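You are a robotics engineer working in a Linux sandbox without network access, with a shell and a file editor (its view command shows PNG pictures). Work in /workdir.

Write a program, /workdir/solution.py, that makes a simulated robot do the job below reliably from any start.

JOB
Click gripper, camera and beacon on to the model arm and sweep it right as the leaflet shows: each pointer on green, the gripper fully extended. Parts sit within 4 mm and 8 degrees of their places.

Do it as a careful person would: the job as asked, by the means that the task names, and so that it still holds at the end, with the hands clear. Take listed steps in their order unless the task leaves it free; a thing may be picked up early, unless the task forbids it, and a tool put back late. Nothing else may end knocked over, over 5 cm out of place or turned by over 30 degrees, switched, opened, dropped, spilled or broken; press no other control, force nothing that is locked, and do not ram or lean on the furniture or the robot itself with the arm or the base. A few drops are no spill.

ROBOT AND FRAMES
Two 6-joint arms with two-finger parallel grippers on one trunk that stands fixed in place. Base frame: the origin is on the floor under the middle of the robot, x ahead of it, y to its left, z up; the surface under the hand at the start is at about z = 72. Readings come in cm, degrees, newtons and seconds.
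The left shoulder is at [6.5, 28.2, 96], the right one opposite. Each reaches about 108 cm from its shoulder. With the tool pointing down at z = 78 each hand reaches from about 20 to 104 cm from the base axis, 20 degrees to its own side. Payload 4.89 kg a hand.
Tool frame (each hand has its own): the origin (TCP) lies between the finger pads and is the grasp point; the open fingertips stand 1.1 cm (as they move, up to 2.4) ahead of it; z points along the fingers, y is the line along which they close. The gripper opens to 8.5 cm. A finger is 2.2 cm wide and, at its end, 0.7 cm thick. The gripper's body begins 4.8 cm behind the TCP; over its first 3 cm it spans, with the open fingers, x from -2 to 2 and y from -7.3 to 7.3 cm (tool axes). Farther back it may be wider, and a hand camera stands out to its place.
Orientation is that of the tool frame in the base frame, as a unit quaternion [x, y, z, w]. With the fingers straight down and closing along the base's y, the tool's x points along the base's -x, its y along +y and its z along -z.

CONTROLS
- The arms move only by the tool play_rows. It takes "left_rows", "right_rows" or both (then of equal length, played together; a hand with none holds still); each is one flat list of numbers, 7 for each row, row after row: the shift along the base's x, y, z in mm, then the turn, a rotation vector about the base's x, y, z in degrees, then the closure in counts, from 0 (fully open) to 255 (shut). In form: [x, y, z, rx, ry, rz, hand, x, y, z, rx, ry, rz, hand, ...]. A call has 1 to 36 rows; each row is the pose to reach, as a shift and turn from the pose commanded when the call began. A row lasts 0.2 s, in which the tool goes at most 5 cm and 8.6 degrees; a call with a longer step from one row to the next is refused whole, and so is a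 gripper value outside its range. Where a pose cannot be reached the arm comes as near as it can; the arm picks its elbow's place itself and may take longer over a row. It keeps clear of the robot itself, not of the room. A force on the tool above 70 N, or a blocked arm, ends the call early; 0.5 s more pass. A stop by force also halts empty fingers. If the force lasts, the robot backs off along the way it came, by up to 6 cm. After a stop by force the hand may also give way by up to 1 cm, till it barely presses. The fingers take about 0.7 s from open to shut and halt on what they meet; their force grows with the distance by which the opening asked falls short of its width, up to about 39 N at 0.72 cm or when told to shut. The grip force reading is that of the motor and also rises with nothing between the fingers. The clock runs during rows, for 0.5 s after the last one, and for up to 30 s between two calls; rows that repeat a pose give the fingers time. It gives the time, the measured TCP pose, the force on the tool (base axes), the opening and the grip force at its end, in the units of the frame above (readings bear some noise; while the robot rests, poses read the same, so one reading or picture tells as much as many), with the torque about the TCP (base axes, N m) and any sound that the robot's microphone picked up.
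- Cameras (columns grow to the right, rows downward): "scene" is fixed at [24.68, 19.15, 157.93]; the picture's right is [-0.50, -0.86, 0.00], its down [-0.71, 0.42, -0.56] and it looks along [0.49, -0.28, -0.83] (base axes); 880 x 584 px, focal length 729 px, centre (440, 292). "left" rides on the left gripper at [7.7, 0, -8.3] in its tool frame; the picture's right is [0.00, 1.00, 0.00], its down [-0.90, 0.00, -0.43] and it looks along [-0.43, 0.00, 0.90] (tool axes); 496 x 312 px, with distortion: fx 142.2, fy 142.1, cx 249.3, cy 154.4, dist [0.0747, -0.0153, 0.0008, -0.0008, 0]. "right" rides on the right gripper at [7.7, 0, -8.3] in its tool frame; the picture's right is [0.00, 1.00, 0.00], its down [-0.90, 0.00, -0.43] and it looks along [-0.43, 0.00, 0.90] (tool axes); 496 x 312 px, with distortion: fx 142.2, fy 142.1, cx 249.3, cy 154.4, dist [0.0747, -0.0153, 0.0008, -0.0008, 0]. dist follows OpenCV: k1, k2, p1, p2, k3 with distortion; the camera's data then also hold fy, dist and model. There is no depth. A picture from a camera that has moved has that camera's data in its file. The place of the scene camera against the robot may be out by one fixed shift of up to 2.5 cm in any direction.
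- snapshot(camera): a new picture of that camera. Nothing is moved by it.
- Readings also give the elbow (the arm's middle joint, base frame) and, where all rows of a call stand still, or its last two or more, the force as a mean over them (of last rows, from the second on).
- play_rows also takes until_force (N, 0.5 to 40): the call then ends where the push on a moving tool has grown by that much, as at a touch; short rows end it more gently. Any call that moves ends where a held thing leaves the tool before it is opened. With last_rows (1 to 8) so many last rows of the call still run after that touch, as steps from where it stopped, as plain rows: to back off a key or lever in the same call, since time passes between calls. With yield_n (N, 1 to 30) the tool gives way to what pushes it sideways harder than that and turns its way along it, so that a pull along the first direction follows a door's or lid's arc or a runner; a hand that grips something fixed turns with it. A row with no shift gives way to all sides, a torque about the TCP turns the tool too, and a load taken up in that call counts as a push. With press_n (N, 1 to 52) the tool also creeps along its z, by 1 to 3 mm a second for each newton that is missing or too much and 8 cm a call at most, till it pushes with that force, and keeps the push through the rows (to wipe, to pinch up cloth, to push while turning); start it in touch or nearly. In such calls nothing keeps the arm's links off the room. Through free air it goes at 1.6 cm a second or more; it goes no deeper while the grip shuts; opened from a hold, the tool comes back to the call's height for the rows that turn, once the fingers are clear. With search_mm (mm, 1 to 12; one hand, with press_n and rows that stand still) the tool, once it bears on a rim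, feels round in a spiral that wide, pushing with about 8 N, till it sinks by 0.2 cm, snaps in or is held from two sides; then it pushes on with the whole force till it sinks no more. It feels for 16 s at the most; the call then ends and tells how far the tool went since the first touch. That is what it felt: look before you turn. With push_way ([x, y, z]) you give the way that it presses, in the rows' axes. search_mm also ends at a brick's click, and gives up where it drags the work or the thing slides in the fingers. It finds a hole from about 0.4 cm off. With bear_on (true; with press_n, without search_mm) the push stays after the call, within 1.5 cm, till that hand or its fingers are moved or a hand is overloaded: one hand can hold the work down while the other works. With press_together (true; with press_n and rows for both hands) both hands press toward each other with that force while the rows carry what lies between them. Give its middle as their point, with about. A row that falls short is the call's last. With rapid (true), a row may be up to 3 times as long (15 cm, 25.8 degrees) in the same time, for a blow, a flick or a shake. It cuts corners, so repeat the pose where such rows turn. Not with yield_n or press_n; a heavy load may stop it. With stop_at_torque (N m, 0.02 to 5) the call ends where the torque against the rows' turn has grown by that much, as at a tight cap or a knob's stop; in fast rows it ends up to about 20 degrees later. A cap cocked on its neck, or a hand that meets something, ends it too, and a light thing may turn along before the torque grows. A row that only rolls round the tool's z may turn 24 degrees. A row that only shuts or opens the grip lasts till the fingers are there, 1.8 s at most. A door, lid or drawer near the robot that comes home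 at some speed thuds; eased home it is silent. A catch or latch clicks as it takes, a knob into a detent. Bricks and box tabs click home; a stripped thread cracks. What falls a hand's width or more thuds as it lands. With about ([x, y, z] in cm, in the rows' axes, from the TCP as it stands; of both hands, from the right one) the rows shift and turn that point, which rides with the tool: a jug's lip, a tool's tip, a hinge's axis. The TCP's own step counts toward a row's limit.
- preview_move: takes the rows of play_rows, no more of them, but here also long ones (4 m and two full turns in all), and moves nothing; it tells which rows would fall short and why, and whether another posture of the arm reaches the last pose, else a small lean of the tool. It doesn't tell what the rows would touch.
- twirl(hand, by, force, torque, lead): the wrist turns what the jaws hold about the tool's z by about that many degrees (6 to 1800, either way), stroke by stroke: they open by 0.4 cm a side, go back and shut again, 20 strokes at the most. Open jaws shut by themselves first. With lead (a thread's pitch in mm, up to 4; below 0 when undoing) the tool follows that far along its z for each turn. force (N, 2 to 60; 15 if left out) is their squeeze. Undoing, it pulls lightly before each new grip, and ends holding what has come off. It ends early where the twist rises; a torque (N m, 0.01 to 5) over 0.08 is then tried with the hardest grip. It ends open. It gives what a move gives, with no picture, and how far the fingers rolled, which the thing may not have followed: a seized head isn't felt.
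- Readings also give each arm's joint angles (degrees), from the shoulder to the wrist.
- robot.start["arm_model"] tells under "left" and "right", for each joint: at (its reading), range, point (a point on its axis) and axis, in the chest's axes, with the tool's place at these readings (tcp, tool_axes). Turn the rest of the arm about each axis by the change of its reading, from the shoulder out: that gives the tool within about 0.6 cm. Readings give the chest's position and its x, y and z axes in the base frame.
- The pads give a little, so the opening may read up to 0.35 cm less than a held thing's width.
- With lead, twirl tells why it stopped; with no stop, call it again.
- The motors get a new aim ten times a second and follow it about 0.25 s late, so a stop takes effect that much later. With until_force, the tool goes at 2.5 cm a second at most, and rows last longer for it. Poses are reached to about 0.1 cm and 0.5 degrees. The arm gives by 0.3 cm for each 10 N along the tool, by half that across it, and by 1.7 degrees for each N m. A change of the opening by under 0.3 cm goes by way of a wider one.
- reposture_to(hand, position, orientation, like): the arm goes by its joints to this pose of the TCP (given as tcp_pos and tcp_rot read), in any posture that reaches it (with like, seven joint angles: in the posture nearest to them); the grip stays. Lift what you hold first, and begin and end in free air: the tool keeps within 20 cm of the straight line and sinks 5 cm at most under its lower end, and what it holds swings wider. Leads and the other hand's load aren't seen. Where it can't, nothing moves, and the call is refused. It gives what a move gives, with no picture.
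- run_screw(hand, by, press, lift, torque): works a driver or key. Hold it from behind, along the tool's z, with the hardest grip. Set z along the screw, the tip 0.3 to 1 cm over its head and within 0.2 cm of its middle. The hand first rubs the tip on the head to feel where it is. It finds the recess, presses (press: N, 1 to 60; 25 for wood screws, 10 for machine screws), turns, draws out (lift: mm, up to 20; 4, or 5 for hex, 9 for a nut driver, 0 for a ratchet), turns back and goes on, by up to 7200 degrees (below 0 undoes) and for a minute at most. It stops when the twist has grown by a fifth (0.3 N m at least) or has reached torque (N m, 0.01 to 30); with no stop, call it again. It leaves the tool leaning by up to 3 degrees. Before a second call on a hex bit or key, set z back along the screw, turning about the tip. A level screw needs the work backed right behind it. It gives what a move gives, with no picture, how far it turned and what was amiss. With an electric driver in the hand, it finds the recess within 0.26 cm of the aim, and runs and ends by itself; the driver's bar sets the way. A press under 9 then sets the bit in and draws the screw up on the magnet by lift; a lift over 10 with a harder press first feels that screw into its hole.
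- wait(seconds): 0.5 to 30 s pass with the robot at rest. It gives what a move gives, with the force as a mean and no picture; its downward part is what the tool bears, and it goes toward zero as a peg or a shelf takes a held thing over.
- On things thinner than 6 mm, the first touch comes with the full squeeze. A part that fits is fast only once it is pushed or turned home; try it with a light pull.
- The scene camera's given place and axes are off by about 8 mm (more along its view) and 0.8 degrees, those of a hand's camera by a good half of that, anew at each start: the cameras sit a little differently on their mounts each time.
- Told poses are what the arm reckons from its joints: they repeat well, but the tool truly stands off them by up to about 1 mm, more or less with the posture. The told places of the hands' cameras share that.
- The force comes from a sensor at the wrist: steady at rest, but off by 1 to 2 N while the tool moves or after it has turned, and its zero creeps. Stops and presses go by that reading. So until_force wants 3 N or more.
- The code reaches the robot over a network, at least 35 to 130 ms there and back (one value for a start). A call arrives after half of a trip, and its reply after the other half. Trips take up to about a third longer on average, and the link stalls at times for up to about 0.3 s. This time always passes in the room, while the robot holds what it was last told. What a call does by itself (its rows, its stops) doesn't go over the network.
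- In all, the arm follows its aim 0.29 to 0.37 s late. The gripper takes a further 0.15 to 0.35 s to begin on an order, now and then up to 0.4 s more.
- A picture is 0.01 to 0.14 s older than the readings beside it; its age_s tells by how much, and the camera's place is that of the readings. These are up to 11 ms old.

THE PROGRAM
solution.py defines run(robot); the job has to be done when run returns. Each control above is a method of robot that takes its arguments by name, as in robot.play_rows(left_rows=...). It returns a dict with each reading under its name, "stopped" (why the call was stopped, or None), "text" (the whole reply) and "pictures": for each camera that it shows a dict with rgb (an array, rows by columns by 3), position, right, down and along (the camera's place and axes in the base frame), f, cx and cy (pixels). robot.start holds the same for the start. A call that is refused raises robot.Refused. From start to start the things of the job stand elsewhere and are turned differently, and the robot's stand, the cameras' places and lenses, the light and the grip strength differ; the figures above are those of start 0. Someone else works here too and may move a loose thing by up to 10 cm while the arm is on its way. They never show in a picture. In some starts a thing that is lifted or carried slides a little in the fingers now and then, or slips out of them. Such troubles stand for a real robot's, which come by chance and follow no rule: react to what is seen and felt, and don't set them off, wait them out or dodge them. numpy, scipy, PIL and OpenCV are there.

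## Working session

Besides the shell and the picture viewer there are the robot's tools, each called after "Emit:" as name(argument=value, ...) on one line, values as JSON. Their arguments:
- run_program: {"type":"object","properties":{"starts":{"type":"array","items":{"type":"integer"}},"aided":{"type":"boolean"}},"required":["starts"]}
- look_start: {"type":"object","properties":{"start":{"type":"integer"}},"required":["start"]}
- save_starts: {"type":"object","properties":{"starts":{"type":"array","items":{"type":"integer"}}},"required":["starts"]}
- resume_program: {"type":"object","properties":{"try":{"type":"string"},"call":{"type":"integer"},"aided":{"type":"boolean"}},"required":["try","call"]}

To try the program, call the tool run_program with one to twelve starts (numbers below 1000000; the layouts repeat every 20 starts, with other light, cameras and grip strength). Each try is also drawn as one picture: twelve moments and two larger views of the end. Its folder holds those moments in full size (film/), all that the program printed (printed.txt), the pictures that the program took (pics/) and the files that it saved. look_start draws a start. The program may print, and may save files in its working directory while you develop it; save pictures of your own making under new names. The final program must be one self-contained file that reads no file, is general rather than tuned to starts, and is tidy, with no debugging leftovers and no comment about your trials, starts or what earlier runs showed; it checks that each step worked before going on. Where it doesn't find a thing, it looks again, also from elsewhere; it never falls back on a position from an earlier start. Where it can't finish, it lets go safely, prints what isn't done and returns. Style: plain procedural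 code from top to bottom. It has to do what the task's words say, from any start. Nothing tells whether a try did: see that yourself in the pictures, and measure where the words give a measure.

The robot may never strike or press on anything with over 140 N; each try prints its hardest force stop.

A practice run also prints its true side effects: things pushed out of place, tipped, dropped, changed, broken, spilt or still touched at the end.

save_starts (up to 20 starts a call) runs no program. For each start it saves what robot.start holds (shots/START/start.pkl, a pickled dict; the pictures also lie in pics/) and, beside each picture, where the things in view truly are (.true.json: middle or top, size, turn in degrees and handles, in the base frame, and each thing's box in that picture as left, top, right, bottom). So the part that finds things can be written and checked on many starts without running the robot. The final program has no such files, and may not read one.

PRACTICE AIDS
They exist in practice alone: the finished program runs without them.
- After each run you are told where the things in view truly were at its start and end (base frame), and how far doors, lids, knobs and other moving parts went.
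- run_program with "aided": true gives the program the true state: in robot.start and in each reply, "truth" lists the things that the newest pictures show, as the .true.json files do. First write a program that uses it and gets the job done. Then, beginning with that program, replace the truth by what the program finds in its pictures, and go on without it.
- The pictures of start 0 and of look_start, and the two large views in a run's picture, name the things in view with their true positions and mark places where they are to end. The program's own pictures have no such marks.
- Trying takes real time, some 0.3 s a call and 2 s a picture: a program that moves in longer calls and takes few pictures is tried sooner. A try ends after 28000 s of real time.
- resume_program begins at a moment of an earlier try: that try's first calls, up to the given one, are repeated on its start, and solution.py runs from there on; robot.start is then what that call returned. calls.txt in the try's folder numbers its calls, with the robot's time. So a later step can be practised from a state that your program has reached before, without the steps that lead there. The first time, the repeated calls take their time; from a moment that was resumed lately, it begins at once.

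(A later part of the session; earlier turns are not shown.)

```bash
cd /workdir/w && cat src/70_looking.py src/80_plans.py
```

```text
# ---------------------------------------------------------------- looking about

# From where the left hand looks over the table: x, y and how far it leans forward. The right hand mirrors them.
STATIONS = [(66, 25, 8), (56, 15, -5), (68, 7, 8), (56, -3, -5), (66, -11, 8), (68, -6, 42), (68, 9, 42), (68, 24, 42)]


def use(cell, hand):
    """Makes this the working hand: the other one is parked, and its camera is calibrated."""
    for other in cell.hands.values():
        if other is not hand:
            park(cell, other)
    cell.hand = hand
    for _ in range(3):
        if not hand.calibrated:
            views = look(cell, model_middle(cell), 20, 6)
            if len(views) < 4 or not fit_mount(cell, hand, views):
                survey(cell)
    if not hand.calibrated:
        raise Stuck(f"the {hand.side} camera does not make out the model")


def model_middle(cell):
    return link_frames(cell.base, cell.joints)[[2, 3, 5], :3, 3].mean(0)


def look(cell, target, distance, count, views=()):
    """Adds views of a point, taken by the working hand from different sides, until there are so many."""
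    hand, views, solids = cell.hand, list(views), obstacles(cell) + cell.hand.neighbour
    if not hand.held:
        if clearance(hand.arm, hand.aim, hand_balls(FULLY_OPEN), solids) < 0.3:
            travel(cell, hand, hand.aim @ frame(-Z * STANDOFF))
        set_opening(hand, FULLY_OPEN)
    ways = np.array(list(product(range(0, 360, 30), (12, 32, 52), range(0, 360, 90), (1, 1.25, 1.7))))
    eyes = np.array([frame(target, Z * heading) @ spin(Y, 180 - slant) @ frame(-Z * distance * far, Z * twist)
                     for heading, slant, twist, far in ways])
    tools = eyes @ inv(hand.mount)
    costs = strain(hand.arm, tools) + 2.5 * (ways[:, 3] - 1) + cell.random.uniform(0, 0.1, len(ways))
    costs += 2 * np.maximum(tools[:, 2, 2] + 0.75, 0)
    while len(views) < count and np.isfinite(costs).any():
        effort = abs(posture(hand.arm, tools) - posture(hand.arm, hand.aim)).max(1)
        alike = sum(np.maximum(eyes[:, :3, 2] @ view.told[:3, 2] - 0.6, 0) * 8
                    + np.maximum(eyes[:, :3, 0] @ view.told[:3, 0], 0) * (count > 3) for view in views)
        best = np.argmin(np.nan_to_num(costs + 0.6 * effort + alike, nan=np.inf))
        costs[best] = np.inf
        sight = np.linspace(eyes[best, :3, 3], target - 5 * eyes[best, :3, 2], 12)
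        if least_gap(sight, 0, solids) > 0.5 and travel(cell, hand, tools[best], 2.5):
            views.append(snapshot(cell, hand))
    return views


def survey(cell):
    """Looks over the whole table from high up, and finds the model and the leaflet. Returns the views."""
    hand = cell.hand
    side = np.sign(hand.arm.foot[1])
    for attempt in range(3):
        shift = np.array([-4, -7 * side, 2]) * attempt + cell.random.uniform(-1.5, 1.5, 3) * [1, 1, 0]
        views = [snapshot(cell, hand) for x, y, lean in STATIONS
                 if travel(cell, hand, frame(shift + (x, y * side, 104), Y * (180 - lean)), 2.5)]
        if views and find_model(cell, views):
            cell.leaflet = find_leaflet(cell, views) or cell.leaflet
            if cell.leaflet:
                cell.overview = views
                return views
    raise Stuck("the model or its leaflet is nowhere to be seen")


def look_at_model(cell, views=(), count=2):
    """Measures the model anew with the working hand, and searches for it if it has been moved."""
    for attempt in range(3):
        views = look(cell, model_middle(cell), 20, count, views)
        if fit_model(cell, views, 0.4, (7, 5, 3, 2, 1.5)):
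            return views
        if attempt or not views or not find_model(cell, views):
            survey(cell)
        views = ()
    raise Stuck("the model cannot be made out")


def use_nearer(cell, point):
    """Changes hands if a point is far for the working hand and well nearer for the other one."""
    use(cell, min(cell.hands.values(), key=lambda hand: max(norm((point - hand.arm.foot)[:2]), 80) - 8 * (hand is cell.hand)))


def look_at_part(cell, name, guess):
    """Measures a loose part at a guessed frame, or near it. False if it is not there."""
    for attempt in range(4):
        cell.loose[name], middle = guess, carry(guess, Z * PARTS[name].middle)
        use_nearer(cell, middle)
        views = look(cell, middle, 17, 3)
        if len(views) < 2:
            break
        spots = {norm((spot - middle)[:2]): spot for spot in find_spots(cell, name, views)}
        pose, match = fit_part(cell, name, guess, views, (0.3, 0.3, 0.2, 1.5, 1.5, 5), (4, 3, 2, 1.5))
        match *= name in cell.matches and match > MATCH
        if match < GOOD_MATCH and min(spots, default=9) < 3:
            pose, match = best_of([(pose, match), fit_resting(cell, name, spots[min(spots)], views)])
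        if match > (FAIR_MATCH if attempt else MATCH):
            cell.loose[name], cell.matches[name] = pose, match
            return True
        cell.matches.pop(name, None)
        guess = pose if match > FAIR_MATCH else next((frame(spot) for away, spot in spots.items() if 3 <= away < 25), None)
        if guess is None:
            break
    del cell.loose[name]
    return False


def look_at_seat(cell, name):
    """Measures a part that has fallen on to its seat. False if it is not there."""
    guess = seat_of(cell, name) @ frame(Z * 0.4)
    views = look(cell, carry(guess, Z * 1.5), 16, 3)
    pose, match = fit_part(cell, name, guess, views, (0.3, 0.3, 0.4, 4, 4, 6), (6, 4, 3, 2, 1.5))
    if match > MATCH:
        cell.loose[name], cell.matches[name] = pose, match
    return match > MATCH


def locate(cell, name):
    """Measures a loose part where it was last seen, or else searches its seat and the table for it."""
    if name in cell.loose and look_at_part(cell, name, cell.loose[name]) or look_at_seat(cell, name):
        return
    for _ in range(3):
        if any(look_at_part(cell, name, frame(spot)) for spot in find_spots(cell, name, survey(cell))):
            return
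    raise Stuck(f"the {name} is nowhere to be seen")


def begin(robot):
    """The state of the work: the hands, and what is known of the things on the table."""
    cell = SimpleNamespace(robot=robot, hands={}, table=72.0, base=None, joints=PACKED, leaflet=[], loose={},
                           matches={}, seated=[], overview=[], failures=0, random=np.random.default_rng(0))
    for side, sign in (("left", 1), ("right", -1)):
        cell.hands[side] = SimpleNamespace(
            side=side, arm=measure_arm(robot.start, side), closure=0, held=None, hold=None, mount_error=np.eye(4),
            calibrated=False, home=frame((44, 29 * sign, 106), Y * 180),
            neighbour=[block("hand", (22, 51), tuple(sorted((-20 * sign, -50 * sign))), (0, 145))])
    take_readings(cell, robot.start)
    for side, hand in cell.hands.items():
        hand.aim, hand.mount = hand.tool, inv(hand.tool) @ camera_frame(robot.start["pictures"][side])
    cell.hand = cell.hands["left"]
    return cell


def take_stock(cell):
    """Finds the model, the leaflet and, roughly, the parts."""
    park(cell, cell.hands["right"])
    views = survey(cell)
    for name in reversed(PARTS):
        for spot in find_spots(cell, name, views)[:1]:
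            cell.loose[name] = frame(spot)
    use(cell, cell.hand)


# ---------------------------------------------------------------- choosing grasps

PITCHES = (0, 4, 8, 12, 16, 25, 35, 47, 60)


def pinch(roll, pitch, height, depth, shift, width):
    """The tool frame that pinches a body lying along z at a height, with the fingertips so deep past its axis."""
    return frame(Z * height, Z * roll) @ spin(Y, 180 + pitch) @ frame((shift, 0, depth - fingertip(width)))


def covered(grasp, width, band, face=0.0):
    """How much of a band of the body lies between the pads, as a mean over a face of this width."""
    points = np.linspace(*band, 30)[:, None, None] * Z + np.linspace(*span(face), 15)[:, None] * np.cross(Z, grasp[:3, 1])
    points = carry(inv(grasp), points)
    return np.mean((abs(points[..., 0]) < 1.1) & (points[..., 2] < fingertip(width))) * (band[1] - band[0])


def backed(tools):
    """The frames on the way from each tool frame straight back to its standoff."""
    return tools[..., None, :, :] @ np.array([frame(-Z * back) for back in np.linspace(0, STANDOFF, 5)])


def raised(tools, way):
    return np.array([frame(way * height) for height in (0, 1, 2.2, 3.5)]) @ tools[..., None, :, :]


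def way_out(pose):
    """The direction in which a part is taken off its seat or off the table."""
    return pose[:3, 2] if pose[2, 2] > 0.7 else Z


def tightness(gaps, least):
    return 3 * max(least + 0.4 - gaps.min(), 0) if gaps.min() > least else np.inf


def hand_costs(cell):
    costs = [0.8 * (hand is not cell.hand) + 0.4 * (not hand.calibrated) for hand in cell.hands.values()]
    return costs + cell.random.uniform(0, 1.5 * cell.failures, 2)


def cheapest(cell, costs, extra):
    """The index of the least cost when an extra cost, which is slow to work out, is added; None if all are infinite.

    After failures the costs are shaken, so that another way is tried."""
    costs = costs + cell.random.uniform(0, 0.4 * cell.failures, costs.shape)
    best, least, patience = None, np.inf, 150
    for index in zip(*np.unravel_index(np.argsort(costs, axis=None), costs.shape)):
        patience -= best is not None
        if costs[index] >= least or patience < 0:
            break
        total = costs[index] + extra(*index)
        if total < least:
            best, least = index, total
    return best


@lru_cache(maxsize=None)
def exact_grasps(name, pitches, floor):
    """The grasps in a part's frame that hold it squarely, by roll and kind, with their costs and widths."""
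    part = PARTS[name]
    grasps, costs = [], []
    pitches = {sign * pitch for sign in (1, -1) for pitch in pitches}
    for pitch, depth, shift in product(sorted(pitches), (-0.2, 0.1, 0.4, 0.8), part.shifts):
        sine, cosine = np.sin(np.radians(pitch)), np.cos(np.radians(pitch))
        height = max(floor, part.floor) + depth * cosine + 1.1 * abs(sine) - shift * sine
        rolls = [pinch(roll, pitch, height, depth, shift, width) for roll, width in part.widths.items()]
        bite = covered(rolls[0], part.widths[0], part.band, part.face)
        if bite > 0.4 and (abs(pitch) > 20 or depth == 0.4):
            grasps.append(rolls)
            costs.append((pitch / 40) ** 2 + 0.3 * abs(shift) - 3 * bite)
    return SimpleNamespace(frames=np.swapaxes(grasps, 0, 1), costs=np.tile(costs, (len(part.widths), 1)) - min(costs),
                           widths=part.widths, symmetry=part.symmetry, solids=part.solids)


def plan_carry(cell, name, grasps, source, targets):
    """A hand and a grasp that take a part from one frame and put it at one of several. None if there are none."""
    hands, sites, around = list(cell.hands.values()), [source, *targets], obstacles(cell, name)
    ways = [Z] + [way_out(target) for target in targets]
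    rolls, widths = np.array(list(grasps.widths.items())).T

    @lru_cache(maxsize=None)
    def site_cost(which, site, roll, kind):
        arm, tool, solids = hands[which].arm, sites[site] @ grasps.frames[roll, kind], around + hands[which].neighbour
        opened = clearance(arm, backed(tool), hand_balls(widths[roll] + SPARE), solids + placed([(sites[site], grasps.solids)]))
        return tightness(opened, 0.25) + tightness(clearance(arm, raised(tool, ways[site]), hand_balls(widths[roll]), solids), 0.12)

    def extra(which, first, target, second, kind):
        cost = site_cost(which, 0, first, kind)
        return cost + site_cost(which, target + 1, second, kind) if np.isfinite(cost) else cost

    strains = np.array([[strain(hand.arm, np.concatenate([backed(pose @ grasps.frames), raised(pose @ grasps.frames, way)], 2)).max(2)
                         for pose, way in zip(sites, ways)] for hand in hands])
    take = strains[:, 0] + grasps.costs + hand_costs(cell)[:, None, None]
    put = strains[:, 1:] + np.linspace(0, 1.5, len(targets))[:, None, None]
    misfit = np.where((rolls[:, None] - rolls) % grasps.symmetry, np.inf, 0)
    best = cheapest(cell, take[:, :, None, None] + put[:, None] + misfit[:, None, :, None], extra)
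    if best is None:
        return None
    which, first, target, second, kind = best
    return SimpleNamespace(hand=hands[which], grasp=grasps.frames[first, kind], width=widths[first],
                           target=targets[target], turn=spin(Z, rolls[second] - rolls[first]))


def plan_seating(cell, name, source):
    return plan_carry(cell, name, exact_grasps(name, PITCHES, HIGH_FLOOR), source, [seat_of(cell, name)])


def free_spots(cell, name):
    """Spots of bare table between the arms with room to stand a part on, the best first."""
    masks = [uncovered(view, own_hand(view, with_load=False)) for view in cell.overview]
    bare = cv2.erode(cv2.GaussianBlur(colour_map(cell.overview, masks, "plain", cell.table), (0, 0), 1.5), np.ones((17, 17)))
    points = MAP[::5, ::5] + Z * cell.table
    gaps = least_gap(points[:, :, None] + Z * 1.1, 3, standing_model(cell) + loose_solids(cell, name) + cell.leaflet)
    score = 6 * bare[::5, ::5] + np.minimum(gaps, 3.5) - norm(points[..., :2] - (62, 0), axis=-1) / 8
    score[(bare[::5, ::5] < 0.6) | (gaps < 1.5)] = -np.inf
    spots = []
    while len(spots) < 5 and np.isfinite(score.max()):
        spots.append(points[np.unravel_index(score.argmax(), score.shape)])
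        score[norm(points - spots[-1], axis=-1) < 7] = -np.inf
    return spots


def plan_standing(cell, name):
    """A plan to stand a part on a free spot, from where it can be taken anew; one that is upside down is laid there."""
    pose, spots = cell.loose[name], free_spots(cell, name)
    if pose[2, 2] < -0.7:
        targets = [lying for spot in spots[:2] for lying in resting_poses(name, spot, 90, (0, 90))[::2]]
        return plan_carry(cell, name, exact_grasps(name, (120, 135), HIGH_FLOOR), pose, targets)
    targets = [frame(spot, Z * yaw) for spot in spots for yaw in range(0, PARTS[name].symmetry, 45)]
    grasps = exact_grasps(name, PITCHES, HIGH_FLOOR) if pose[2, 2] > 0.7 else exact_grasps(name, (25, 35, 47, 60, 68), 0)
    return plan_carry(cell, name, grasps, pose, targets)


def plan_shifting(cell, name):
    """A plan to take a part round its middle, however it rests, and to lay it on a free spot, top toward the robot."""
    pose = cell.loose[name]
    upright = spin(Z, np.degrees(np.arctan2(pose[1, 2], pose[0, 2])))
    corners = carry(inv(upright) @ pose, corners_of(name))
    low, high = corners.min(0), corners.max(0)
    upright = upright @ frame((*(low + high)[:2] / 2, max(low[2], cell.table)))
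    widths = {roll: round(np.ptp(corners @ spin(Z, roll)[:3, 1]) + 0.3, 1) for roll in range(0, 360, 15)}
    pitches = np.array([0, -18, 18, -34, 34, -48, 48, -60, 60])
    heights = 0.35 + 0.55 * np.cos(np.radians(pitches)) + 1.1 * abs(np.sin(np.radians(pitches)))
    frames = np.array([[pinch(roll, pitch, height, 0.55, 0, 2.0) for pitch, height in zip(pitches, heights)] for roll in widths])
    grasps = SimpleNamespace(frames=frames, costs=1.5 * np.array(list(widths.values()))[:, None] + (pitches / 40) ** 2,
                             widths=widths, symmetry=360, solids=[])
    targets = [frame(spot, Z * yaw) for yaw, spot in product((180, 135, 225, 90, 270, 0), free_spots(cell, name))]
    plan = plan_carry(cell, name, grasps, upright, targets)
    if plan:
        plan.grasp, plan.target = upright @ plan.grasp, plan.target @ inv(upright) @ pose
    return plan


@lru_cache(maxsize=None)
def handle_of(joint):
    """What is pinched to move a joint: the link, the solid, its width, the grasps in the link's frame and their costs."""
    if joint in ("wrist", "slide"):
        kinds = product((90, 270), range(-90, 91, 15), (4.3,), (0.5, 0.9), (-0.7, 0, 0.7))
        grasps = [pinch(*kind, 2.38) for kind in kinds]
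        bites = np.array([covered(grasp, 2.38, (3.8, 4.8)) for grasp in grasps])
        return 5, COLLAR, 2.38, np.array(grasps), np.where(bites > 0.65, 3 * (1 - bites), np.inf)
    link, tube, width, middle = (3, FOREARM_TUBE, 2.13, 4.35) if joint == "elbow" else (2, UPPER_TUBE, 2.3, 4.85)
    kinds = np.array(list(product(range(0, 360, 15), (55, 72, 90, 108, 125, -55, -72, -90, -108, -125), (-0.7, 0, 0.7))))
    grasps = [spin(X, -90) @ pinch(roll, pitch, middle + along, 1.0, 0, width) for roll, pitch, along in kinds]
    return link, tube, width, np.array(grasps), ((abs(kinds[:, 1]) - 90) / 45) ** 2 + 0.2 * abs(kinds[:, 2] - 0.3)


def with_joint(cell, index, value):
    """The cell as it would be with one joint of the model moved."""
    return SimpleNamespace(**{**vars(cell), "joints": np.where(np.arange(5) == index, value, cell.joints)})


def plan_stroke(cell, joint, goal):
    """A hand and a grasp that move a joint to a goal, or else part of the way."""
    index, hands = JOINTS.index(joint), list(cell.hands.values())
    link, handle, width, grasps, grasp_costs = handle_of(joint)
    ways = [np.linspace(cell.joints[index], cell.joints[index] + share * (goal - cell.joints[index]), 6) for share in (1, 0.55, 0.35)]
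    stages = [[with_joint(cell, index, value) for value in way] for way in ways]
    frames = np.array([[link_frames(cell.base, stage.joints) for stage in way] for way in stages])
    tools = frames[:, None, :, link] @ grasps[:, None]
    links = model_solids(cell, (handle, BARREL if handle is COLLAR else None))
    still = room(cell) + loose_solids(cell) + placed(zip(frames[0, 0, :index + 1], links))
    moving = placed(zip(frames[0, 0, index + 1:], links[index + 1:]))
    first, lasts = obstacles(cell), [obstacles(way[-1]) for way in stages]

    def extra(which, way, grasp):
        arm, path, other = hands[which].arm, tools[way, grasp], hands[which].neighbour
        return (tightness(clearance(arm, path, hand_balls(width), still + other), 0.25)
                + tightness(clearance(arm, path[:1], hand_balls(width), moving), 0.05 if handle is COLLAR else 0.25)
                + tightness(clearance(arm, backed(path[0]), hand_balls(width + SPARE), first + other), 0.3)
                + tightness(clearance(arm, backed(path[-1]), hand_balls(width + SPARE), lasts[way] + other), 0.3))

    every = np.concatenate([tools, backed(tools[:, :, 0]), backed(tools[:, :, -1])], 2)
    costs = np.array([strain(hand.arm, every).max(2) for hand in hands]) + grasp_costs
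    best = cheapest(cell, costs + hand_costs(cell)[:, None, None] + np.array([0, 2.0, 4.0])[:, None], extra)
    if best is None:
        raise Stuck(f"no hand can get at the {joint}")
    return SimpleNamespace(hand=hands[best[0]], link=link, width=width, grasp=grasps[best[2]], end=ways[best[1]][-1])
```

```bash
cd /workdir/w && cat src/90_steps.py
```

```text
# ---------------------------------------------------------------- clicking parts on

def let_go(cell, hand):
    """Opens the fingers a little and draws the hand straight back."""
    work_fingers(cell, hand, min(max(hand.opening, 2) + SPARE, FULLY_OPEN))
    hand.held = None
    move(cell, hand, hand.aim @ frame(-Z * STANDOFF), 0.8)


def holding(cell, hand):
    """Whether the part is still between the fingers; if it is not, it is taken to lie somewhere below."""
    if hand.held and hand.opening < 0.6:
        cell.loose[hand.held] = frame((hand.tool @ hand.hold)[:3, 3] * [1, 1, 0] + Z * cell.table)
        cell.matches.pop(hand.held, None)
        hand.held = None
    return hand.held is not None


def still_there(cell, name):
    """Checks and refines a loose part's frame in one more picture."""
    pose, match = fit_part(cell, name, cell.loose[name], [snapshot(cell, cell.hand)], (0.1, 0.1, 0.05, 0.5, 0.5, 2), (3, 2, 1.5))
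    if match > ROUGH_MATCH:
        cell.loose[name] = pose
    return match > ROUGH_MATCH


def pick_up(cell, name, plan):
    """Takes a part and lifts it. False if it was not where it had been, or was not caught as planned."""
    hand, part = plan.hand, PARTS[name]
    work_fingers(cell, hand, plan.width + SPARE)
    if not (travel(cell, hand, cell.loose[name] @ plan.grasp @ frame(-Z * STANDOFF)) and still_there(cell, name)):
        return False
    standoff = hand.aim
    if move(cell, hand, cell.loose[name] @ plan.grasp, 0.5, until_force=6) and still_there(cell, name):
        work_fingers(cell, hand, 0)
        if part.symmetry > 90 and abs(hand.opening - part.widths[0] - part.widths[90] + plan.width - 0.03) < 0.1:
            cell.loose[name] = cell.loose[name] @ spin(Z, 90)
        elif -0.2 < hand.opening - plan.width < 0.3:
            off = (inv(hand.tool) @ cell.loose.pop(name) - inv(plan.grasp)) @ np.r_[Z * part.middle, 1]
            hand.held, hand.hold = name, frame(off[:3] * [1, 0, 1]) @ inv(plan.grasp)
            move(cell, hand, frame(Z * 3.5) @ hand.aim, 0.5)
            return holding(cell, hand)
        work_fingers(cell, hand, plan.width + SPARE)
    move(cell, hand, standoff, 0.8)
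    return False


def bring_over(cell, hand, place, height):
    """Carries the held part to a height over a place and measures its hold there. Returns the view, or None."""
    for _ in range(3):
        if holding(cell, hand) and travel(cell, hand, place @ frame(Z * height) @ inv(hand.hold)) and holding(cell, hand):
            view = snapshot(cell, hand)
            fit_hold(cell, hand, view)
            return view
    holding(cell, hand)
    return None


def within_reach(cell, hand, pose):
    """Whether the hand can put the part down at a frame as it now holds it, and open there."""
    tool, solids = pose @ inv(hand.hold), obstacles(cell)
    return (np.isfinite(strain(hand.arm, raised(tool, way_out(pose)))).all()
            and clearance(hand.arm, backed(tool), hand_balls(round(hand.opening + SPARE, 1)), solids).min() > 0.1)


def set_down(cell, hand, pose):
    """Stands the held part on the table. False if it is still held."""
    name = hand.held
    if within_reach(cell, hand, pose) and travel(cell, hand, frame(Z * 3.5) @ pose @ inv(hand.hold)) and holding(cell, hand):
        fit_hold(cell, hand, snapshot(cell, hand))
        move(cell, hand, frame(-Z * 0.1) @ pose @ inv(hand.hold), 0.3, until_force=5)
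        if holding(cell, hand):
            cell.loose[name] = hand.tool @ hand.hold
            let_go(cell, hand)
    return not holding(cell, hand)


def put_away(cell, hand):
    """Stands whatever the hand holds on a free spot of the table."""
    if holding(cell, hand):
        for spot, yaw in product(free_spots(cell, hand.held), range(0, 360, 30)):
            if set_down(cell, hand, frame(spot, Z * yaw)):
                return
        raise Stuck(f"there is no room to put the {hand.held} down")


def shift_part(cell, name):
    """Takes a part that rests awkwardly and lays it where it is easily seen and reached. False if no hand gets at it."""
    plan = plan_shifting(cell, name)
    if not plan:
        return False
    hand = plan.hand
    use(cell, hand)
    work_fingers(cell, hand, plan.width + SPARE)
    if travel(cell, hand, plan.grasp @ frame(-Z * STANDOFF)):
        if not move(cell, hand, plan.grasp, 0.5, until_force=6):
            move(cell, hand, hand.aim @ frame(-Z * 0.5))
        work_fingers(cell, hand, 0)
        if hand.opening > 0.6:
            hand.held, hand.hold = name, inv(hand.tool) @ cell.loose.pop(name)
            move(cell, hand, frame(Z * 3.5) @ hand.aim, 0.5)
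            set_down(cell, hand, plan.target)
        else:
            let_go(cell, hand)
    cell.matches.pop(name, None)
    return True


def fetch_from_under(cell, name):
    """Swings or lifts the model's arm to get at a part under it, and takes the arm back again."""
    before = cell.joints
    for joint in ("turret", "shoulder"):
        set_joint(cell, joint, ASIDE)
        locate(cell, name)
        fetched = shift_part(cell, name)
        put_away(cell, cell.hand)
        set_joint(cell, joint, before)
        if fetched:
            return
    raise Stuck(f"no hand can get at the {name}")


def push_home(cell, hand, home, way):
    """Pushes the part along its seat's axis, never far ahead of where it has got, and gives way to the seat's rim.

    Returns whether it clicked, and how far short of its seat it came to a halt."""
    at_rest, stalls, free = hand.force, 0, True
    short = dot(hand.tool[:3, 3] - home[:3, 3], way)
    while free and stalls < 4 and short > -0.5 and holding(cell, hand):
        free = move(cell, hand, frame(way * (short - 0.35 - 0.07 * stalls)) @ home, 0.12)
        if "snap" in str(cell.reply.get("heard")):
            return True, 0.0
        before, short = short, dot(hand.tool[:3, 3] - home[:3, 3], way)
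        stalls = stalls + 1 if before - short < 0.06 else 0
        aside = np.cross(way, np.cross(hand.force - at_rest, way))
        home = frame(unit(aside) * np.clip(0.04 * (norm(aside) - 1.2), 0, 0.1)) @ home
    return False, short if holding(cell, hand) else np.inf


def push_afresh(cell, hand, way):
    """Lets a part that has sunk in without a click straighten itself in its seat, and pushes it again."""
    width = hand.opening
    move(cell, hand, frame(way * 0.2) @ hand.tool, 0.2)
    work_fingers(cell, hand, width + 0.8)
    work_fingers(cell, hand, 0)
    push_home(cell, hand, frame(-way * 0.2) @ hand.aim, way)


def insert(cell, hand, plan):
    """Lines the held part up with its seat by sight and pushes it on. False if it does not go on."""
    name, depth = hand.held, PARTS[hand.held].depth

    def place():
        return seat_of(cell, name) @ plan.turn

    view = bring_over(cell, hand, place(), depth + 2.5)
    if view and not fit_model(cell, [view], 0.1, (4, 3, 2, 1.5), ROUGH_MATCH):
        look_at_model(cell)
        view = bring_over(cell, hand, place(), depth + 2.5)
    if not view or not within_reach(cell, hand, place()):
        return False
    for nudge in ((0, 0), (0, 0), (0.18, 0), (-0.18, 0), (0, 0.18), (0, -0.18)):
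        if abs(hand.opening - plan.width) > 0.35:
            break
        move(cell, hand, place() @ frame(Z * (depth + 0.55)) @ inv(hand.hold), 0.4)
        if not holding(cell, hand):
            break
        view = snapshot(cell, hand)
        fit_hold(cell, hand, view)
        if not fit_model(cell, [view], 0.06, (3, 2, 1.5), ROUGH_MATCH):
            break
        home, way = place() @ frame((*nudge, 0)) @ inv(hand.hold), place()[:3, 2]
        move(cell, hand, frame(way * (depth + 0.2)) @ home, 0.2)
        clicked, short = push_home(cell, hand, home, way)
        if short < 0.25:
            if not clicked:
                push_afresh(cell, hand, way)
            return holding(cell, hand)
        move(cell, hand, frame(way * (depth + 0.8)) @ home, 0.3)
    move(cell, hand, frame(place()[:3, 2] * 2) @ hand.aim, 0.5)
    return False


def check_seat(cell, name, views):
    """Measures a part on its seat, and books it as seated or as loose."""
    cell.seated = [other for other in cell.seated if other != name]
    seat = seat_of(cell, name)
    pose, match = fit_part(cell, name, seat, views, (0.2, 0.2, 0.3, 4, 4, 4), (4, 3, 2, 1.5))
    shift, turn = difference(seat, pose)
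    if match > ROUGH_MATCH and norm(shift) < 0.3 and norm(turn) < 7:
        cell.seated.append(name)
    else:
        cell.loose[name] = pose if match > MATCH else frame(seat[:3, 3] * [1, 1, 0] + Z * cell.table)
        cell.matches[name] = match


def click_on(cell, name):
    """Takes a part to its seat; one that cannot go there as it rests is first stood or laid elsewhere."""
    missed = 0
    for attempt in range(16):
        cell.failures = missed + attempt // 4
        locate(cell, name)
        exact = cell.matches[name] > MATCH and missed < 3
        direct = exact and plan_seating(cell, name, cell.loose[name])
        plan = direct or exact and plan_standing(cell, name)
        if not plan:
            if not shift_part(cell, name):
                fetch_from_under(cell, name)
            missed = 0
        else:
            use(cell, plan.hand)
            if not pick_up(cell, name, plan):
                missed += 1
            elif not direct:
                set_down(cell, plan.hand, plan.target @ plan.turn)
            elif insert(cell, plan.hand, plan):
                let_go(cell, plan.hand)
                cell.seated.append(name)
                views = look(cell, carry(seat_of(cell, name), Z * 1.5), 16, 3, [snapshot(cell, plan.hand)])
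                check_seat(cell, name, look_at_model(cell, views))
                if name in cell.seated:
                    return
            else:
                missed += holding(cell, plan.hand)
        put_away(cell, cell.hand)
    raise Stuck(f"the {name} does not click on")


def part_order(cell):
    """The parts as listed, unless the gripper would bar the way to the camera's seat."""
    after = SimpleNamespace(**{**vars(cell), "seated": ["gripper"]})
    return list(PARTS) if plan_seating(after, "camera", seat_of(cell, "camera")) else ["camera", "gripper", "beacon"]


# ---------------------------------------------------------------- setting joints

def joint_is_set(cell, joint, goal=GOAL):
    return (abs(cell.joints - goal) < TOLERANCE)[JOINTS.index(joint)]


def lead(cell, plan, end):
    """Pinches the link and leads it to a setting of the joints, as long as it follows easily."""
    hand, at_rest = plan.hand, plan.hand.force
    work_fingers(cell, hand, 0)
    settings = np.linspace(cell.joints, end, int(np.max(abs(end - cell.joints) / PACE)) + 2)[1:]
    for stretch in np.array_split(settings, len(settings) // 10 + 1):
        if abs(hand.opening - plan.width) > 0.4 or norm(hand.force - at_rest) > 30:
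            return
        if not follow(cell, hand, [link_frames(cell.base, joints)[plan.link] @ plan.grasp for joints in stretch]):
            return
        cell.joints = stretch[-1]


def stroke(cell, joint, plan):
    """Takes a link along its joint's path; a turret that has strayed from its mark is drawn back on the way."""
    hand, index = plan.hand, JOINTS.index(joint)

    def grasp():
        return link_frames(cell.base, cell.joints)[plan.link] @ plan.grasp

    work_fingers(cell, hand, plan.width + SPARE)
    if not (travel(cell, hand, grasp() @ frame(-Z * STANDOFF))
            and fit_model(cell, [snapshot(cell, hand)], 0.08, (3, 2, 1.5), ROUGH_MATCH)):
        return
    standoff, end = hand.aim, cell.joints.copy()
    if abs(end[0] - GOAL[0]) < 10:
        end[0] = GOAL[0]
    end[index] = plan.end + OVERRUN[index] * (1 + 0.2 * cell.failures) * np.sign(plan.end - cell.joints[index])
    if move(cell, hand, grasp(), 0.5, until_force=6):
        lead(cell, plan, end)
        let_go(cell, hand)
    else:
        move(cell, hand, standoff, 0.8)


def set_joint(cell, joint, goal=GOAL):
    for attempt in range(6):
        if joint_is_set(cell, joint, goal):
            return
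        cell.failures = max(attempt - 1, 0)
        plan = plan_stroke(cell, joint, goal[JOINTS.index(joint)])
        use(cell, plan.hand)
        stroke(cell, joint, plan)
        look_at_model(cell, count=3)
    if not joint_is_set(cell, joint, goal):
        raise Stuck(f"the {joint} does not come to its mark")


# ---------------------------------------------------------------- the job

def inspect(cell):
    """Measures every joint and every seated part anew."""
    for name in list(cell.seated):
        views = look(cell, carry(seat_of(cell, name), Z * 1.5), 17, 2)
        check_seat(cell, name, look_at_model(cell, views))
    look_at_model(cell, count=4)


def undone(cell):
    return ([f"the {name} is not clicked on" for name in PARTS if name not in cell.seated]
            + [f"the {joint} is not set" for joint in LEAFLET_ORDER if not joint_is_set(cell, joint)])


def work(cell):
    take_stock(cell)
    order = part_order(cell)
    for _ in range(3):
        for name in order:
            if name not in cell.seated:
                click_on(cell, name)
        for joint in LEAFLET_ORDER:
            set_joint(cell, joint)
        inspect(cell)
        if not undone(cell):
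            return


def clear_hands(cell):
    for hand in cell.hands.values():
        put_away(cell, hand)
        park(cell, hand)


def run(robot):
    cell = begin(robot)
    for stage in (work, clear_hands):
        try:
            stage(cell)
        except (Stuck, robot.Refused) as trouble:
            print("Stopped:", trouble)
    print("Not done: " + "; ".join(undone(cell)) if undone(cell) else "Done.")
```

```bash
cd /workdir/w && cat src/30_pictures.py src/60_finding.py
```

```text
# ---------------------------------------------------------------- pictures

# Colours as they look beside the table's white.
COLOURS = {"table": (1.0, 1.0, 1.0), "white": (0.9, 0.9, 0.88), "grey": (0.78, 0.77, 0.75),
           "black": (0.17, 0.17, 0.17), "blue": (0.26, 0.34, 0.45), "green": (0.16, 0.62, 0.24),
           "red": (0.72, 0.17, 0.17), "yellow": (0.75, 0.58, 0.14), "orange": (0.95, 0.44, 0.13)}
# From RGB to a damped brightness and two colour differences.
OPPONENT = np.array([[0.2, 0.3, 0.1], [0.7, -0.7, 0.0], [0.35, 0.35, -0.7]])
# The range of hue and the least saturation by which a colour is told.
HUES = {"orange": (8, 33, 0.6), "yellow": (35, 62, 0.55), "green": (95, 165, 0.4), "blue": (190, 240, 0.22)}
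# Shares of an outline that match, from a thing that is barely made out to one that is found for certain.
ROUGH_MATCH, FAIR_MATCH, MATCH, GOOD_MATCH = 0.25, 0.33, 0.42, 0.55
# A map of the ground within the robot's reach.
CELL = 0.4
MAP = np.stack(np.meshgrid(np.arange(30, 112, CELL), np.arange(-62, 62, CELL), 0.0, indexing="ij"), -1)[:, :, 0]


def camera_frame(picture):
    out = np.eye(4)
    out[:3, :3] = Rotation.from_matrix(np.array([picture[k] for k in ("right", "down", "along")]).T).as_matrix()
    out[:3, 3] = picture["position"]
    return out


def balanced(rgb):
    """The picture divided by the colour of the white table."""
    image = rgb.astype(np.float32)
    pixels = image[:image.shape[0] * 2 // 3:4, ::4].reshape(-1, 3)
    light = pixels.mean(1)
    pale = pixels[light > np.percentile(light, 50)]
    tint = np.ptp(pale, axis=1) / pale.mean(1)
    return image / np.median(pale[tint <= np.percentile(tint, 50)], axis=0)


def pixels_of(view, points):
    """Where points given in the camera's frame lie in its picture."""
    k1, k2, p1, p2, k3 = view.lens["dist"]
    depth = np.maximum(points[..., 2], 1e-3)
    x, y = points[..., 0] / depth, points[..., 1] / depth
    r = x * x + y * y
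    grow = np.where(r < 4, 1 + r * (k1 + r * (k2 + r * k3)), 2)
    u = x * grow + 2 * p1 * x * y + p2 * (r + 2 * x * x)
    v = y * grow + 2 * p2 * x * y + p1 * (r + 2 * y * y)
    return np.stack([view.lens["cx"] + view.lens["f"] * u, view.lens["cy"] + view.lens["fy"] * v], -1)


def read(image, pixels):
    """The image's values at a 2-D array of pixels; NaN outside it."""
    place = np.clip(pixels - 0.5, -9, 9999).astype(np.float32)
    return cv2.remap(image, place, None, cv2.INTER_LINEAR, borderValue=(np.nan,) * 4)


def outline(body, step):
    """Even samples of a solid's outline: the corners they lie between, and how far along."""
    flat = body.points[:, :2] / body.points[:, 2:]
    first = cv2.convexHull(flat.astype(np.float32), returnPoints=False)[:, 0]
    second = np.roll(first, -1)
    ends = np.r_[0, np.cumsum(norm(flat[second] - flat[first], axis=1))]
    count = int(np.clip(ends[-1] / step, 6, 90))
    along = np.interp((np.arange(count) + 0.5) * ends[-1] / count, ends, np.arange(len(ends)))
    side = along.astype(int)
    return first[side], second[side], along - side


def find_edges(view, solids, wanted, reach):
    """Looks across the visible outlines of the first so many solids for the edges in the picture."""
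    pixel = 1 / view.lens["f"]
    found = [(k, *outline(s, 2 * pixel)) for k, s in enumerate(solids[:wanted]) if s.points[:, 2].min() > 2]
    if not found:
        return None
    owner = np.concatenate([np.full(len(a), k) for k, a, _, _ in found])
    first = np.vstack([solids[k].points[a] for k, a, _, _ in found])
    second = np.vstack([solids[k].points[b] for k, _, b, _ in found])
    share = np.concatenate([t for _, _, _, t in found])[:, None]
    points = (first / first[:, 2:] * (1 - share) + second / second[:, 2:] * share)
    points /= (1 - share) / first[:, 2:] + share / second[:, 2:]
    rays = points / points[:, 2:]
    outward = unit(np.cross(second / second[:, 2:] - first / first[:, 2:], Z))
    hits, square = first_hit(solids, np.vstack([rays + outward * pixel * d for d in (-1.5, -0.4, 0.4, 1.5)]))
    hits, square = hits.reshape(4, -1), square.reshape(4, -1)
    shade = np.array([COLOURS.get(s.colour, (np.nan,) * 3) for s in solids] + [COLOURS["table"]]) @ OPPONENT.T
    step = shade[hits[2]] - shade[hits[1]]
    keep = (hits[1] == owner) & (norm(step, axis=1) > 0.24) & (square[0] > 0.3) & (square[1] > 0.15)
    keep &= (norm(shade[hits[0]] - shade[hits[1]], axis=1) < 0.15) & (norm(shade[hits[3]] - shade[hits[2]], axis=1) < 0.15)
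    if not keep.any():
        return None
    points, rays, outward, step, owner = points[keep], rays[keep], outward[keep], step[keep], owner[keep]
    pixels = pixels_of(view, rays)
    tangent = unit(pixels_of(view, rays + np.cross(Z, outward) * pixel) - pixels)
    normal = tangent[:, ::-1] * [1, -1]
    offsets = np.arange(-reach - 1.5, reach + 1.6, 0.5)
    across = pixels[:, None] + normal[:, None] * offsets[:, None]
    profile = sum(read(view.tones, across + tangent[:, None] * d) for d in (-0.7, 0.7)) / 2
    profile = np.einsum("ijk,ik->ij", profile, step / (step ** 2).sum(1)[:, None])
    rise = (profile[:, 4:] + profile[:, 3:-1] - profile[:, 1:-3] - profile[:, :-4]) / 2
    seen = np.isfinite(rise).all(1)
    rise, offsets = np.nan_to_num(rise), offsets[2:-2]
    best = np.argmax(rise[:, 1:-1] * np.exp(-0.5 * (offsets[1:-1] / (1.2 * reach)) ** 2), 1) + 1
    before, peak, after = (rise[np.arange(len(best)), best + d] for d in (-1, 0, 1))
    offset = offsets[best] + np.clip(0.25 * (after - before) / np.maximum(2 * peak - before - after, 1e-4), -0.5, 0.5)
    weight = np.clip((peak - 0.08) / 0.2, 0, 1) * (np.maximum(before, after) < peak * 1.05)
    return SimpleNamespace(points=points[seen], owner=owner[seen], normal=normal[seen], weight=weight[seen],
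                           offset=offset[seen], pixels=(pixels + normal * offset[:, None])[seen])


# ---------------------------------------------------------------- finding things in pictures

def make_view(hand, picture):
    image = balanced(picture["rgb"])
    return SimpleNamespace(hand=hand, lens=picture, image=image, tones=(image @ OPPONENT.T).astype(np.float32),
                           told=camera_frame(picture), opening=round(min(hand.opening, FULLY_OPEN), 1))


def snapshot(cell, hand):
    return make_view(hand, cell.robot.snapshot(camera=hand.side)["pictures"][hand.side])


def from_base(view):
    """The base frame as the camera sees it, with the error of the camera's mount taken out."""
    return inv(view.told @ view.hand.mount_error)


def from_tool(view):
    return inv(view.hand.mount @ view.hand.mount_error)


def own_hand(view, with_load=True):
    """The solids of the hand that carries the camera, and of what it holds, in the camera's frame."""
    pieces = [(from_tool(view), hand_solids(view.opening))]
    if view.hand.held and with_load:
        pieces.append((from_tool(view) @ view.hand.hold, PARTS[view.hand.held].solids))
    return placed(pieces)


def known_solids(cell, view, but=None):
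    """The model and the loose parts in the camera's frame."""
    return placed([(from_base(view), standing_model(cell) + loose_solids(cell, but))])


def fit(views, bodies, frames_at, backdrops, spread, reaches):
    """Moves bodies until their outlines lie on the edges in the views.

    frames_at(change, view) gives the bodies' frames in the camera's frame, and spread tells how large each
    number of the change is likely to be. Returns the change, and the share of the outlines that matches."""
    spread = np.array(spread, float)
    change, match = np.zeros(len(spread)), 0.0
    body_of = np.array([k for k, solids in enumerate(bodies) for _ in solids])
    for reach in reaches:
        misses, weights = [], []
        for view, backdrop in zip(views, backdrops):
            frames = np.array([frames_at(change + step, view) for step in np.vstack([0 * spread, np.diag(spread) / 100])])
            edges = find_edges(view, placed(zip(frames[0], bodies)) + backdrop, len(body_of), reach)
            if edges is not None:
                moves = (frames @ inv(frames[0]))[:, body_of[edges.owner], :3]
                points = dot(moves[..., :3], edges.points[:, None]) + moves[..., 3]
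                misses.append(dot(pixels_of(view, points) - edges.pixels, edges.normal))
                weights.append(edges.weight)
        if not misses:
            return change, 0.0
        misses, weights = np.hstack(misses), np.hstack(weights)
        miss, slopes, step = misses[0], (misses[1:] - misses[0]).T * 100, 0 * spread
        for _ in range(6):
            trust = slopes.T * weights / (1 + ((miss + slopes @ step) / (0.35 * reach)) ** 2) / max(1, reach / 2) ** 2
            step = np.linalg.solve(trust @ slopes + np.eye(len(spread)), -trust @ miss - change / spread)
        change = change + step * spread
        match = dot(weights, np.exp(-((miss + slopes @ step) / 0.8) ** 2)) / (len(miss) + 10)
    return change, match


def best_of(results):
    """Of pairs of a frame and its match, the one that matches best."""
    return max(results, key=lambda result: result[1])


def changed_model(cell, change):
    return frame(change[:3]) @ cell.base @ spin(Z, change[3]), cell.joints + change[4:9]


def fit_model(cell, views, slack, reaches, least=MATCH):
    """Fits the model's place and joints, given how far off they may be. False if its outlines are not there."""
    def frames_at(change, view):
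        return from_base(view) @ link_frames(*changed_model(cell, change))

    backdrops = [own_hand(view) + placed([(from_base(view), loose_solids(cell))]) for view in views]
    spread = slack * np.array([1, 1, 0.5, 3, 5, 5, 5, 7, 0.6])
    change, match = fit(views, model_solids(cell), frames_at, backdrops, spread, reaches)
    if match > least:
        cell.base, cell.joints = changed_model(cell, change)
        cell.table = cell.base[2, 3]
    return match > least


def fit_mount(cell, hand, views):
    """Finds how the hand's camera truly sits, from the model seen from several sides and from the finger pads."""
    def frames_at(change, view):
        error = inv(frame(change[9:12], change[12:]))
        return [*(error @ from_base(view) @ link_frames(*changed_model(cell, change))), error @ from_tool(view)]

    pads = hand_solids(views[0].opening)[:2]
    backdrops = [own_hand(view)[2:] + placed([(from_base(view), loose_solids(cell))]) for view in views]
    spread = [0.7, 0.7, 0.5, 2, 3, 3, 3, 4, 0.3, 0.3, 0.3, 0.4, 0.6, 0.6, 0.6]
    change, match = fit(views, model_solids(cell) + [pads], frames_at, backdrops, spread, (8, 6, 4, 3, 2, 1.5))
    if match > MATCH:
        cell.base, cell.joints = changed_model(cell, change)
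        cell.table = cell.base[2, 3]
        hand.mount_error, hand.calibrated = hand.mount_error @ frame(change[9:12], change[12:]), True
    return match > MATCH


def fit_part(cell, name, pose, views, spread, reaches):
    """Fits a part from a first guess of its frame. Returns the frame and how well it matches."""
    middle = frame(carry(pose, Z * PARTS[name].middle))

    def moved(change):
        return middle @ frame(change[:3], change[3:]) @ inv(middle) @ pose

    backdrops = [own_hand(view) + known_solids(cell, view, name) for view in views]
    change, match = fit(views, [PARTS[name].solids], lambda change, view: [from_base(view) @ moved(change)],
                        backdrops, spread, reaches)
    return moved(change), match


def fit_hold(cell, hand, view):
    """Measures how the part lies between the pads, where it may have slid down or swung, if it can be seen."""
    part = PARTS[hand.held]
    middle = frame(carry(hand.hold, Z * np.mean(part.band)))
    backdrop = own_hand(view, with_load=False) + known_solids(cell, view)
    down = unit(hand.tool[2, :3] * [-1, 0, -1])

    def attempt(slid, swung):
        def moved(change):
            shift = down * (slid + change[0]) + np.cross(Y, down) * change[1]
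            return middle @ frame(shift, Y * (swung + change[2])) @ inv(middle) @ hand.hold

        change, match = fit([view], [part.solids], lambda change, _: [from_tool(view) @ moved(change)], [backdrop],
                            (0.12, 0.05, 0.8 + 1.5 * (slid > 0) + abs(swung) / 4), (3, 2, 1.5))
        return moved(change), match - 0.06 * (slid > 0) - 0.2 * (swung != 0)

    hold, match = best_of(attempt(*guess) for guess in product((0, 0.25, 0.5, 0.8), (0, -14, 14)))
    if match > ROUGH_MATCH:
        hand.hold = hold


def resting_poses(name, spot, tilt, rolls=(0, 45, 90, 135)):
    """The frames of a part that rests at this tilt with its middle over a spot."""
    part = PARTS[name]
    rolls = rolls if tilt == 90 and part.symmetry > 90 else (0,)
    turns = [spin(X, tilt) @ spin(Z, roll) @ frame(-Z * part.middle) for roll in rolls]
    return [frame(spot - Z * carry(turn, corners_of(name))[:, 2].min(), Z * yaw) @ turn
            for turn in turns for yaw in range(0, 360 if tilt == 90 else part.symmetry, 30)]


def fit_resting(cell, name, spot, views):
    """The frame of a part that stands, lies or leans near a spot, and how well it matches."""
    results = []
    for tilts, lean in (((0,), 1.5), ((90, 180), 10)):
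        rough = [fit_part(cell, name, pose, views, (0.8, 0.8, 0.7, lean, lean, 20), (7, 5, 3, 2))
                 for tilt in tilts for pose in resting_poses(name, spot, tilt)]
        results += [fit_part(cell, name, pose, views, (0.3, 0.3, 0.2, lean, lean, 8), (3, 2, 1.5, 1.5))
                    for pose, _ in sorted(rough, key=lambda result: -result[1])[:4]]
        pose, match = best_of(results)
        if match > GOOD_MATCH:
            break
    return pose, match


def uncovered(view, solids):
    """A picture that is 1 where none of the solids (in the camera's frame) is seen, and NaN where one is."""
    rows, columns = view.image.shape[:2]
    lens = view.lens
    pixels = np.stack(np.meshgrid(np.arange(1.0, columns, 2), np.arange(1.0, rows, 2)), -1)
    matrix = np.array([[lens["f"], 0, lens["cx"]], [0, lens["fy"], lens["cy"]], [0, 0, 1]])
    rays = cv2.undistortPoints(pixels.reshape(-1, 1, 2), matrix, np.array(lens["dist"]))[:, 0]
    hits = first_hit(solids, np.c_[rays, np.ones(len(rays))])[0].reshape(pixels.shape[:2]) >= 0
    covered = cv2.resize(cv2.dilate(hits.astype(np.uint8), np.ones((5, 5))), (columns, rows))
    return np.where(covered, np.nan, 1).astype(np.float32)


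def showing(view, colour):
    """1 where the picture has this colour, else 0. Plain is the bare table."""
    hue, strength, light = cv2.split(cv2.cvtColor(view.image, cv2.COLOR_RGB2HSV))
    if colour == "black":
        return (light < 0.36) & (strength * light < 0.09)
    if colour == "pale":
        return (light > 0.45) & (strength < 0.25)
    if colour == "plain":
        return (light > 0.65) & (strength < 0.2) & (abs(cv2.blur(light, (2, 2)) - cv2.blur(light, (9, 9))) < 0.035)
    low, high, least = HUES[colour]
    return (hue > low) & (hue < high) & (strength > least) & (light > 0.2)


def layers(views, images, points):
    """What each view's image shows at a 2-D array of points of the room."""
    return np.array([read(image, pixels_of(view, carry(from_base(view), points))) for view, image in zip(views, images)])


def colour_map(views, masks, colour, height):
    """For each cell of the map, the share of the views that see the colour there at this height."""
    seen = layers(views, [showing(view, colour) * mask for view, mask in zip(views, masks)], MAP + Z * height)
    return np.nansum(seen, 0) / np.maximum(np.isfinite(seen).sum(0), 2)


def blobs(share, size):
    """Keeps the spots of about this size in a map and drops the wide patches."""
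    return cv2.GaussianBlur(share, (0, 0), size / 3 / CELL) - 1.5 * cv2.GaussianBlur(share, (0, 0), 1.6 * size / CELL)


def find_model(cell, views):
    """Tries every place and heading of the model against its coloured spots, and fits the best one."""
    masks = [uncovered(view, own_hand(view)) for view in views]
    frames = link_frames(np.eye(4), cell.joints)
    spots = [carry(frames[link], place) for _, link, place in LANDMARKS]
    maps = [np.sqrt(blobs(colour_map(views, masks, mark[0], cell.table + spot[2]), 3).clip(0))
            for mark, spot in zip(LANDMARKS, spots)]
    best = 0
    for yaw in range(0, 360, 2):
        shifts = carry(spin(Z, yaw), spots)[:, :2] / CELL
        score = sum(np.roll(share, -shift.round().astype(int), (0, 1)) for share, shift in zip(maps, shifts))
        if score.max() > best:
            best, base = score.max(), frame(MAP[np.unravel_index(score.argmax(), score.shape)] + Z * cell.table, Z * yaw)
    if best > 0:
        before, cell.base = cell.base, base
        if fit_model(cell, views, 0.5, (6, 4, 3, 2, 2), ROUGH_MATCH):
            return True
        cell.base = before
    return False


def find_spots(cell, name, views):
    """The likeliest spots of the table for a part, by its colour."""
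    part = PARTS[name]
    masks = [uncovered(view, own_hand(view) + [s for s in known_solids(cell, view, name) if s.colour not in ("grey", "white")])
             for view in views]
    on_table = cv2.GaussianBlur(colour_map(views, masks, "pale", cell.table), (0, 0), 3.5 / CELL)
    score = blobs(colour_map(views, masks, part.colour, cell.table + part.middle), 2.2) * (2 * on_table - 0.5).clip(0, 1)
    score /= 1 + (norm((MAP - cell.base[:3, 3])[..., :2], axis=-1) / 42) ** 4
    score[least_gap(MAP[:, :, None] + Z * (cell.table + 2), 0, cell.leaflet) < -1] = 0
    score[least_gap(MAP[:, :, None] + Z * (cell.table + 4), 0, standing_model(cell)) < 0.5] = 0
    spots = []
    while len(spots) < 3 and score.max() > 0.07:
        spots.append(MAP[np.unravel_index(score.argmax(), score.shape)] + Z * cell.table)
        score[norm((MAP - spots[-1])[..., :2], axis=-1) < 5] = 0
    return spots


def find_leaflet(cell, views):
    """The leaflet as an obstacle: the leaning plane on which all views agree about the print. None if there is none."""
    inks = []
    for view in views:
        light = view.image.mean(2)
        ink = cv2.morphologyEx(light, cv2.MORPH_BLACKHAT, np.ones((7, 7))).clip(0, 0.35)
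        inks.append((cv2.GaussianBlur(ink, (0, 0), 1.2) - cv2.GaussianBlur(ink, (0, 0), 5))
                    * uncovered(view, own_hand(view) + known_solids(cell, view)))
    along = np.arange(-45, 45, 0.6)
    sheet = along[:, None, None] * Y + np.linspace(0.15, 0.95, 30)[:, None] * LEAFLET_TOP
    window = int(LEAFLET_WIDTH / 0.6) - 3

    def agreement(place):
        pose = frame((place[0], cell.base[1, 3] + 20, cell.table), Z * place[1])
        seen = layers(views, inks, carry(pose, sheet))
        pairs = (np.nansum(seen, 0) ** 2 - np.nansum(seen ** 2, 0)) / np.maximum(np.isfinite(seen).sum(0), 2) ** 2
        sums = np.convolve(pairs.mean(1), np.ones(window) / window, "valid")
        return pose @ frame(Y * (along[sums.argmax()] + 0.3 * window)), sums.max()

    rough = max(product(np.arange(65, 115, 1.5), range(-40, 41, 4)), key=lambda place: agreement(place)[1])
    pose, score = best_of(agreement(np.add(rough, step)) for step in product((-1, -0.5, 0, 0.5, 1), range(-3, 4)))
    side = [(-0.8, 0, 0), LEAFLET_TOP + (-0.4, 0, 0.8), LEAFLET_TOP + (7, 0, 0.8), (20.5, 0, 0)]
    corners = [corner + Y * end for corner in side for end in span(LEAFLET_WIDTH + 6)]
    return [solid("white", carry(pose, corners))] if score > 1e-5 else None
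```

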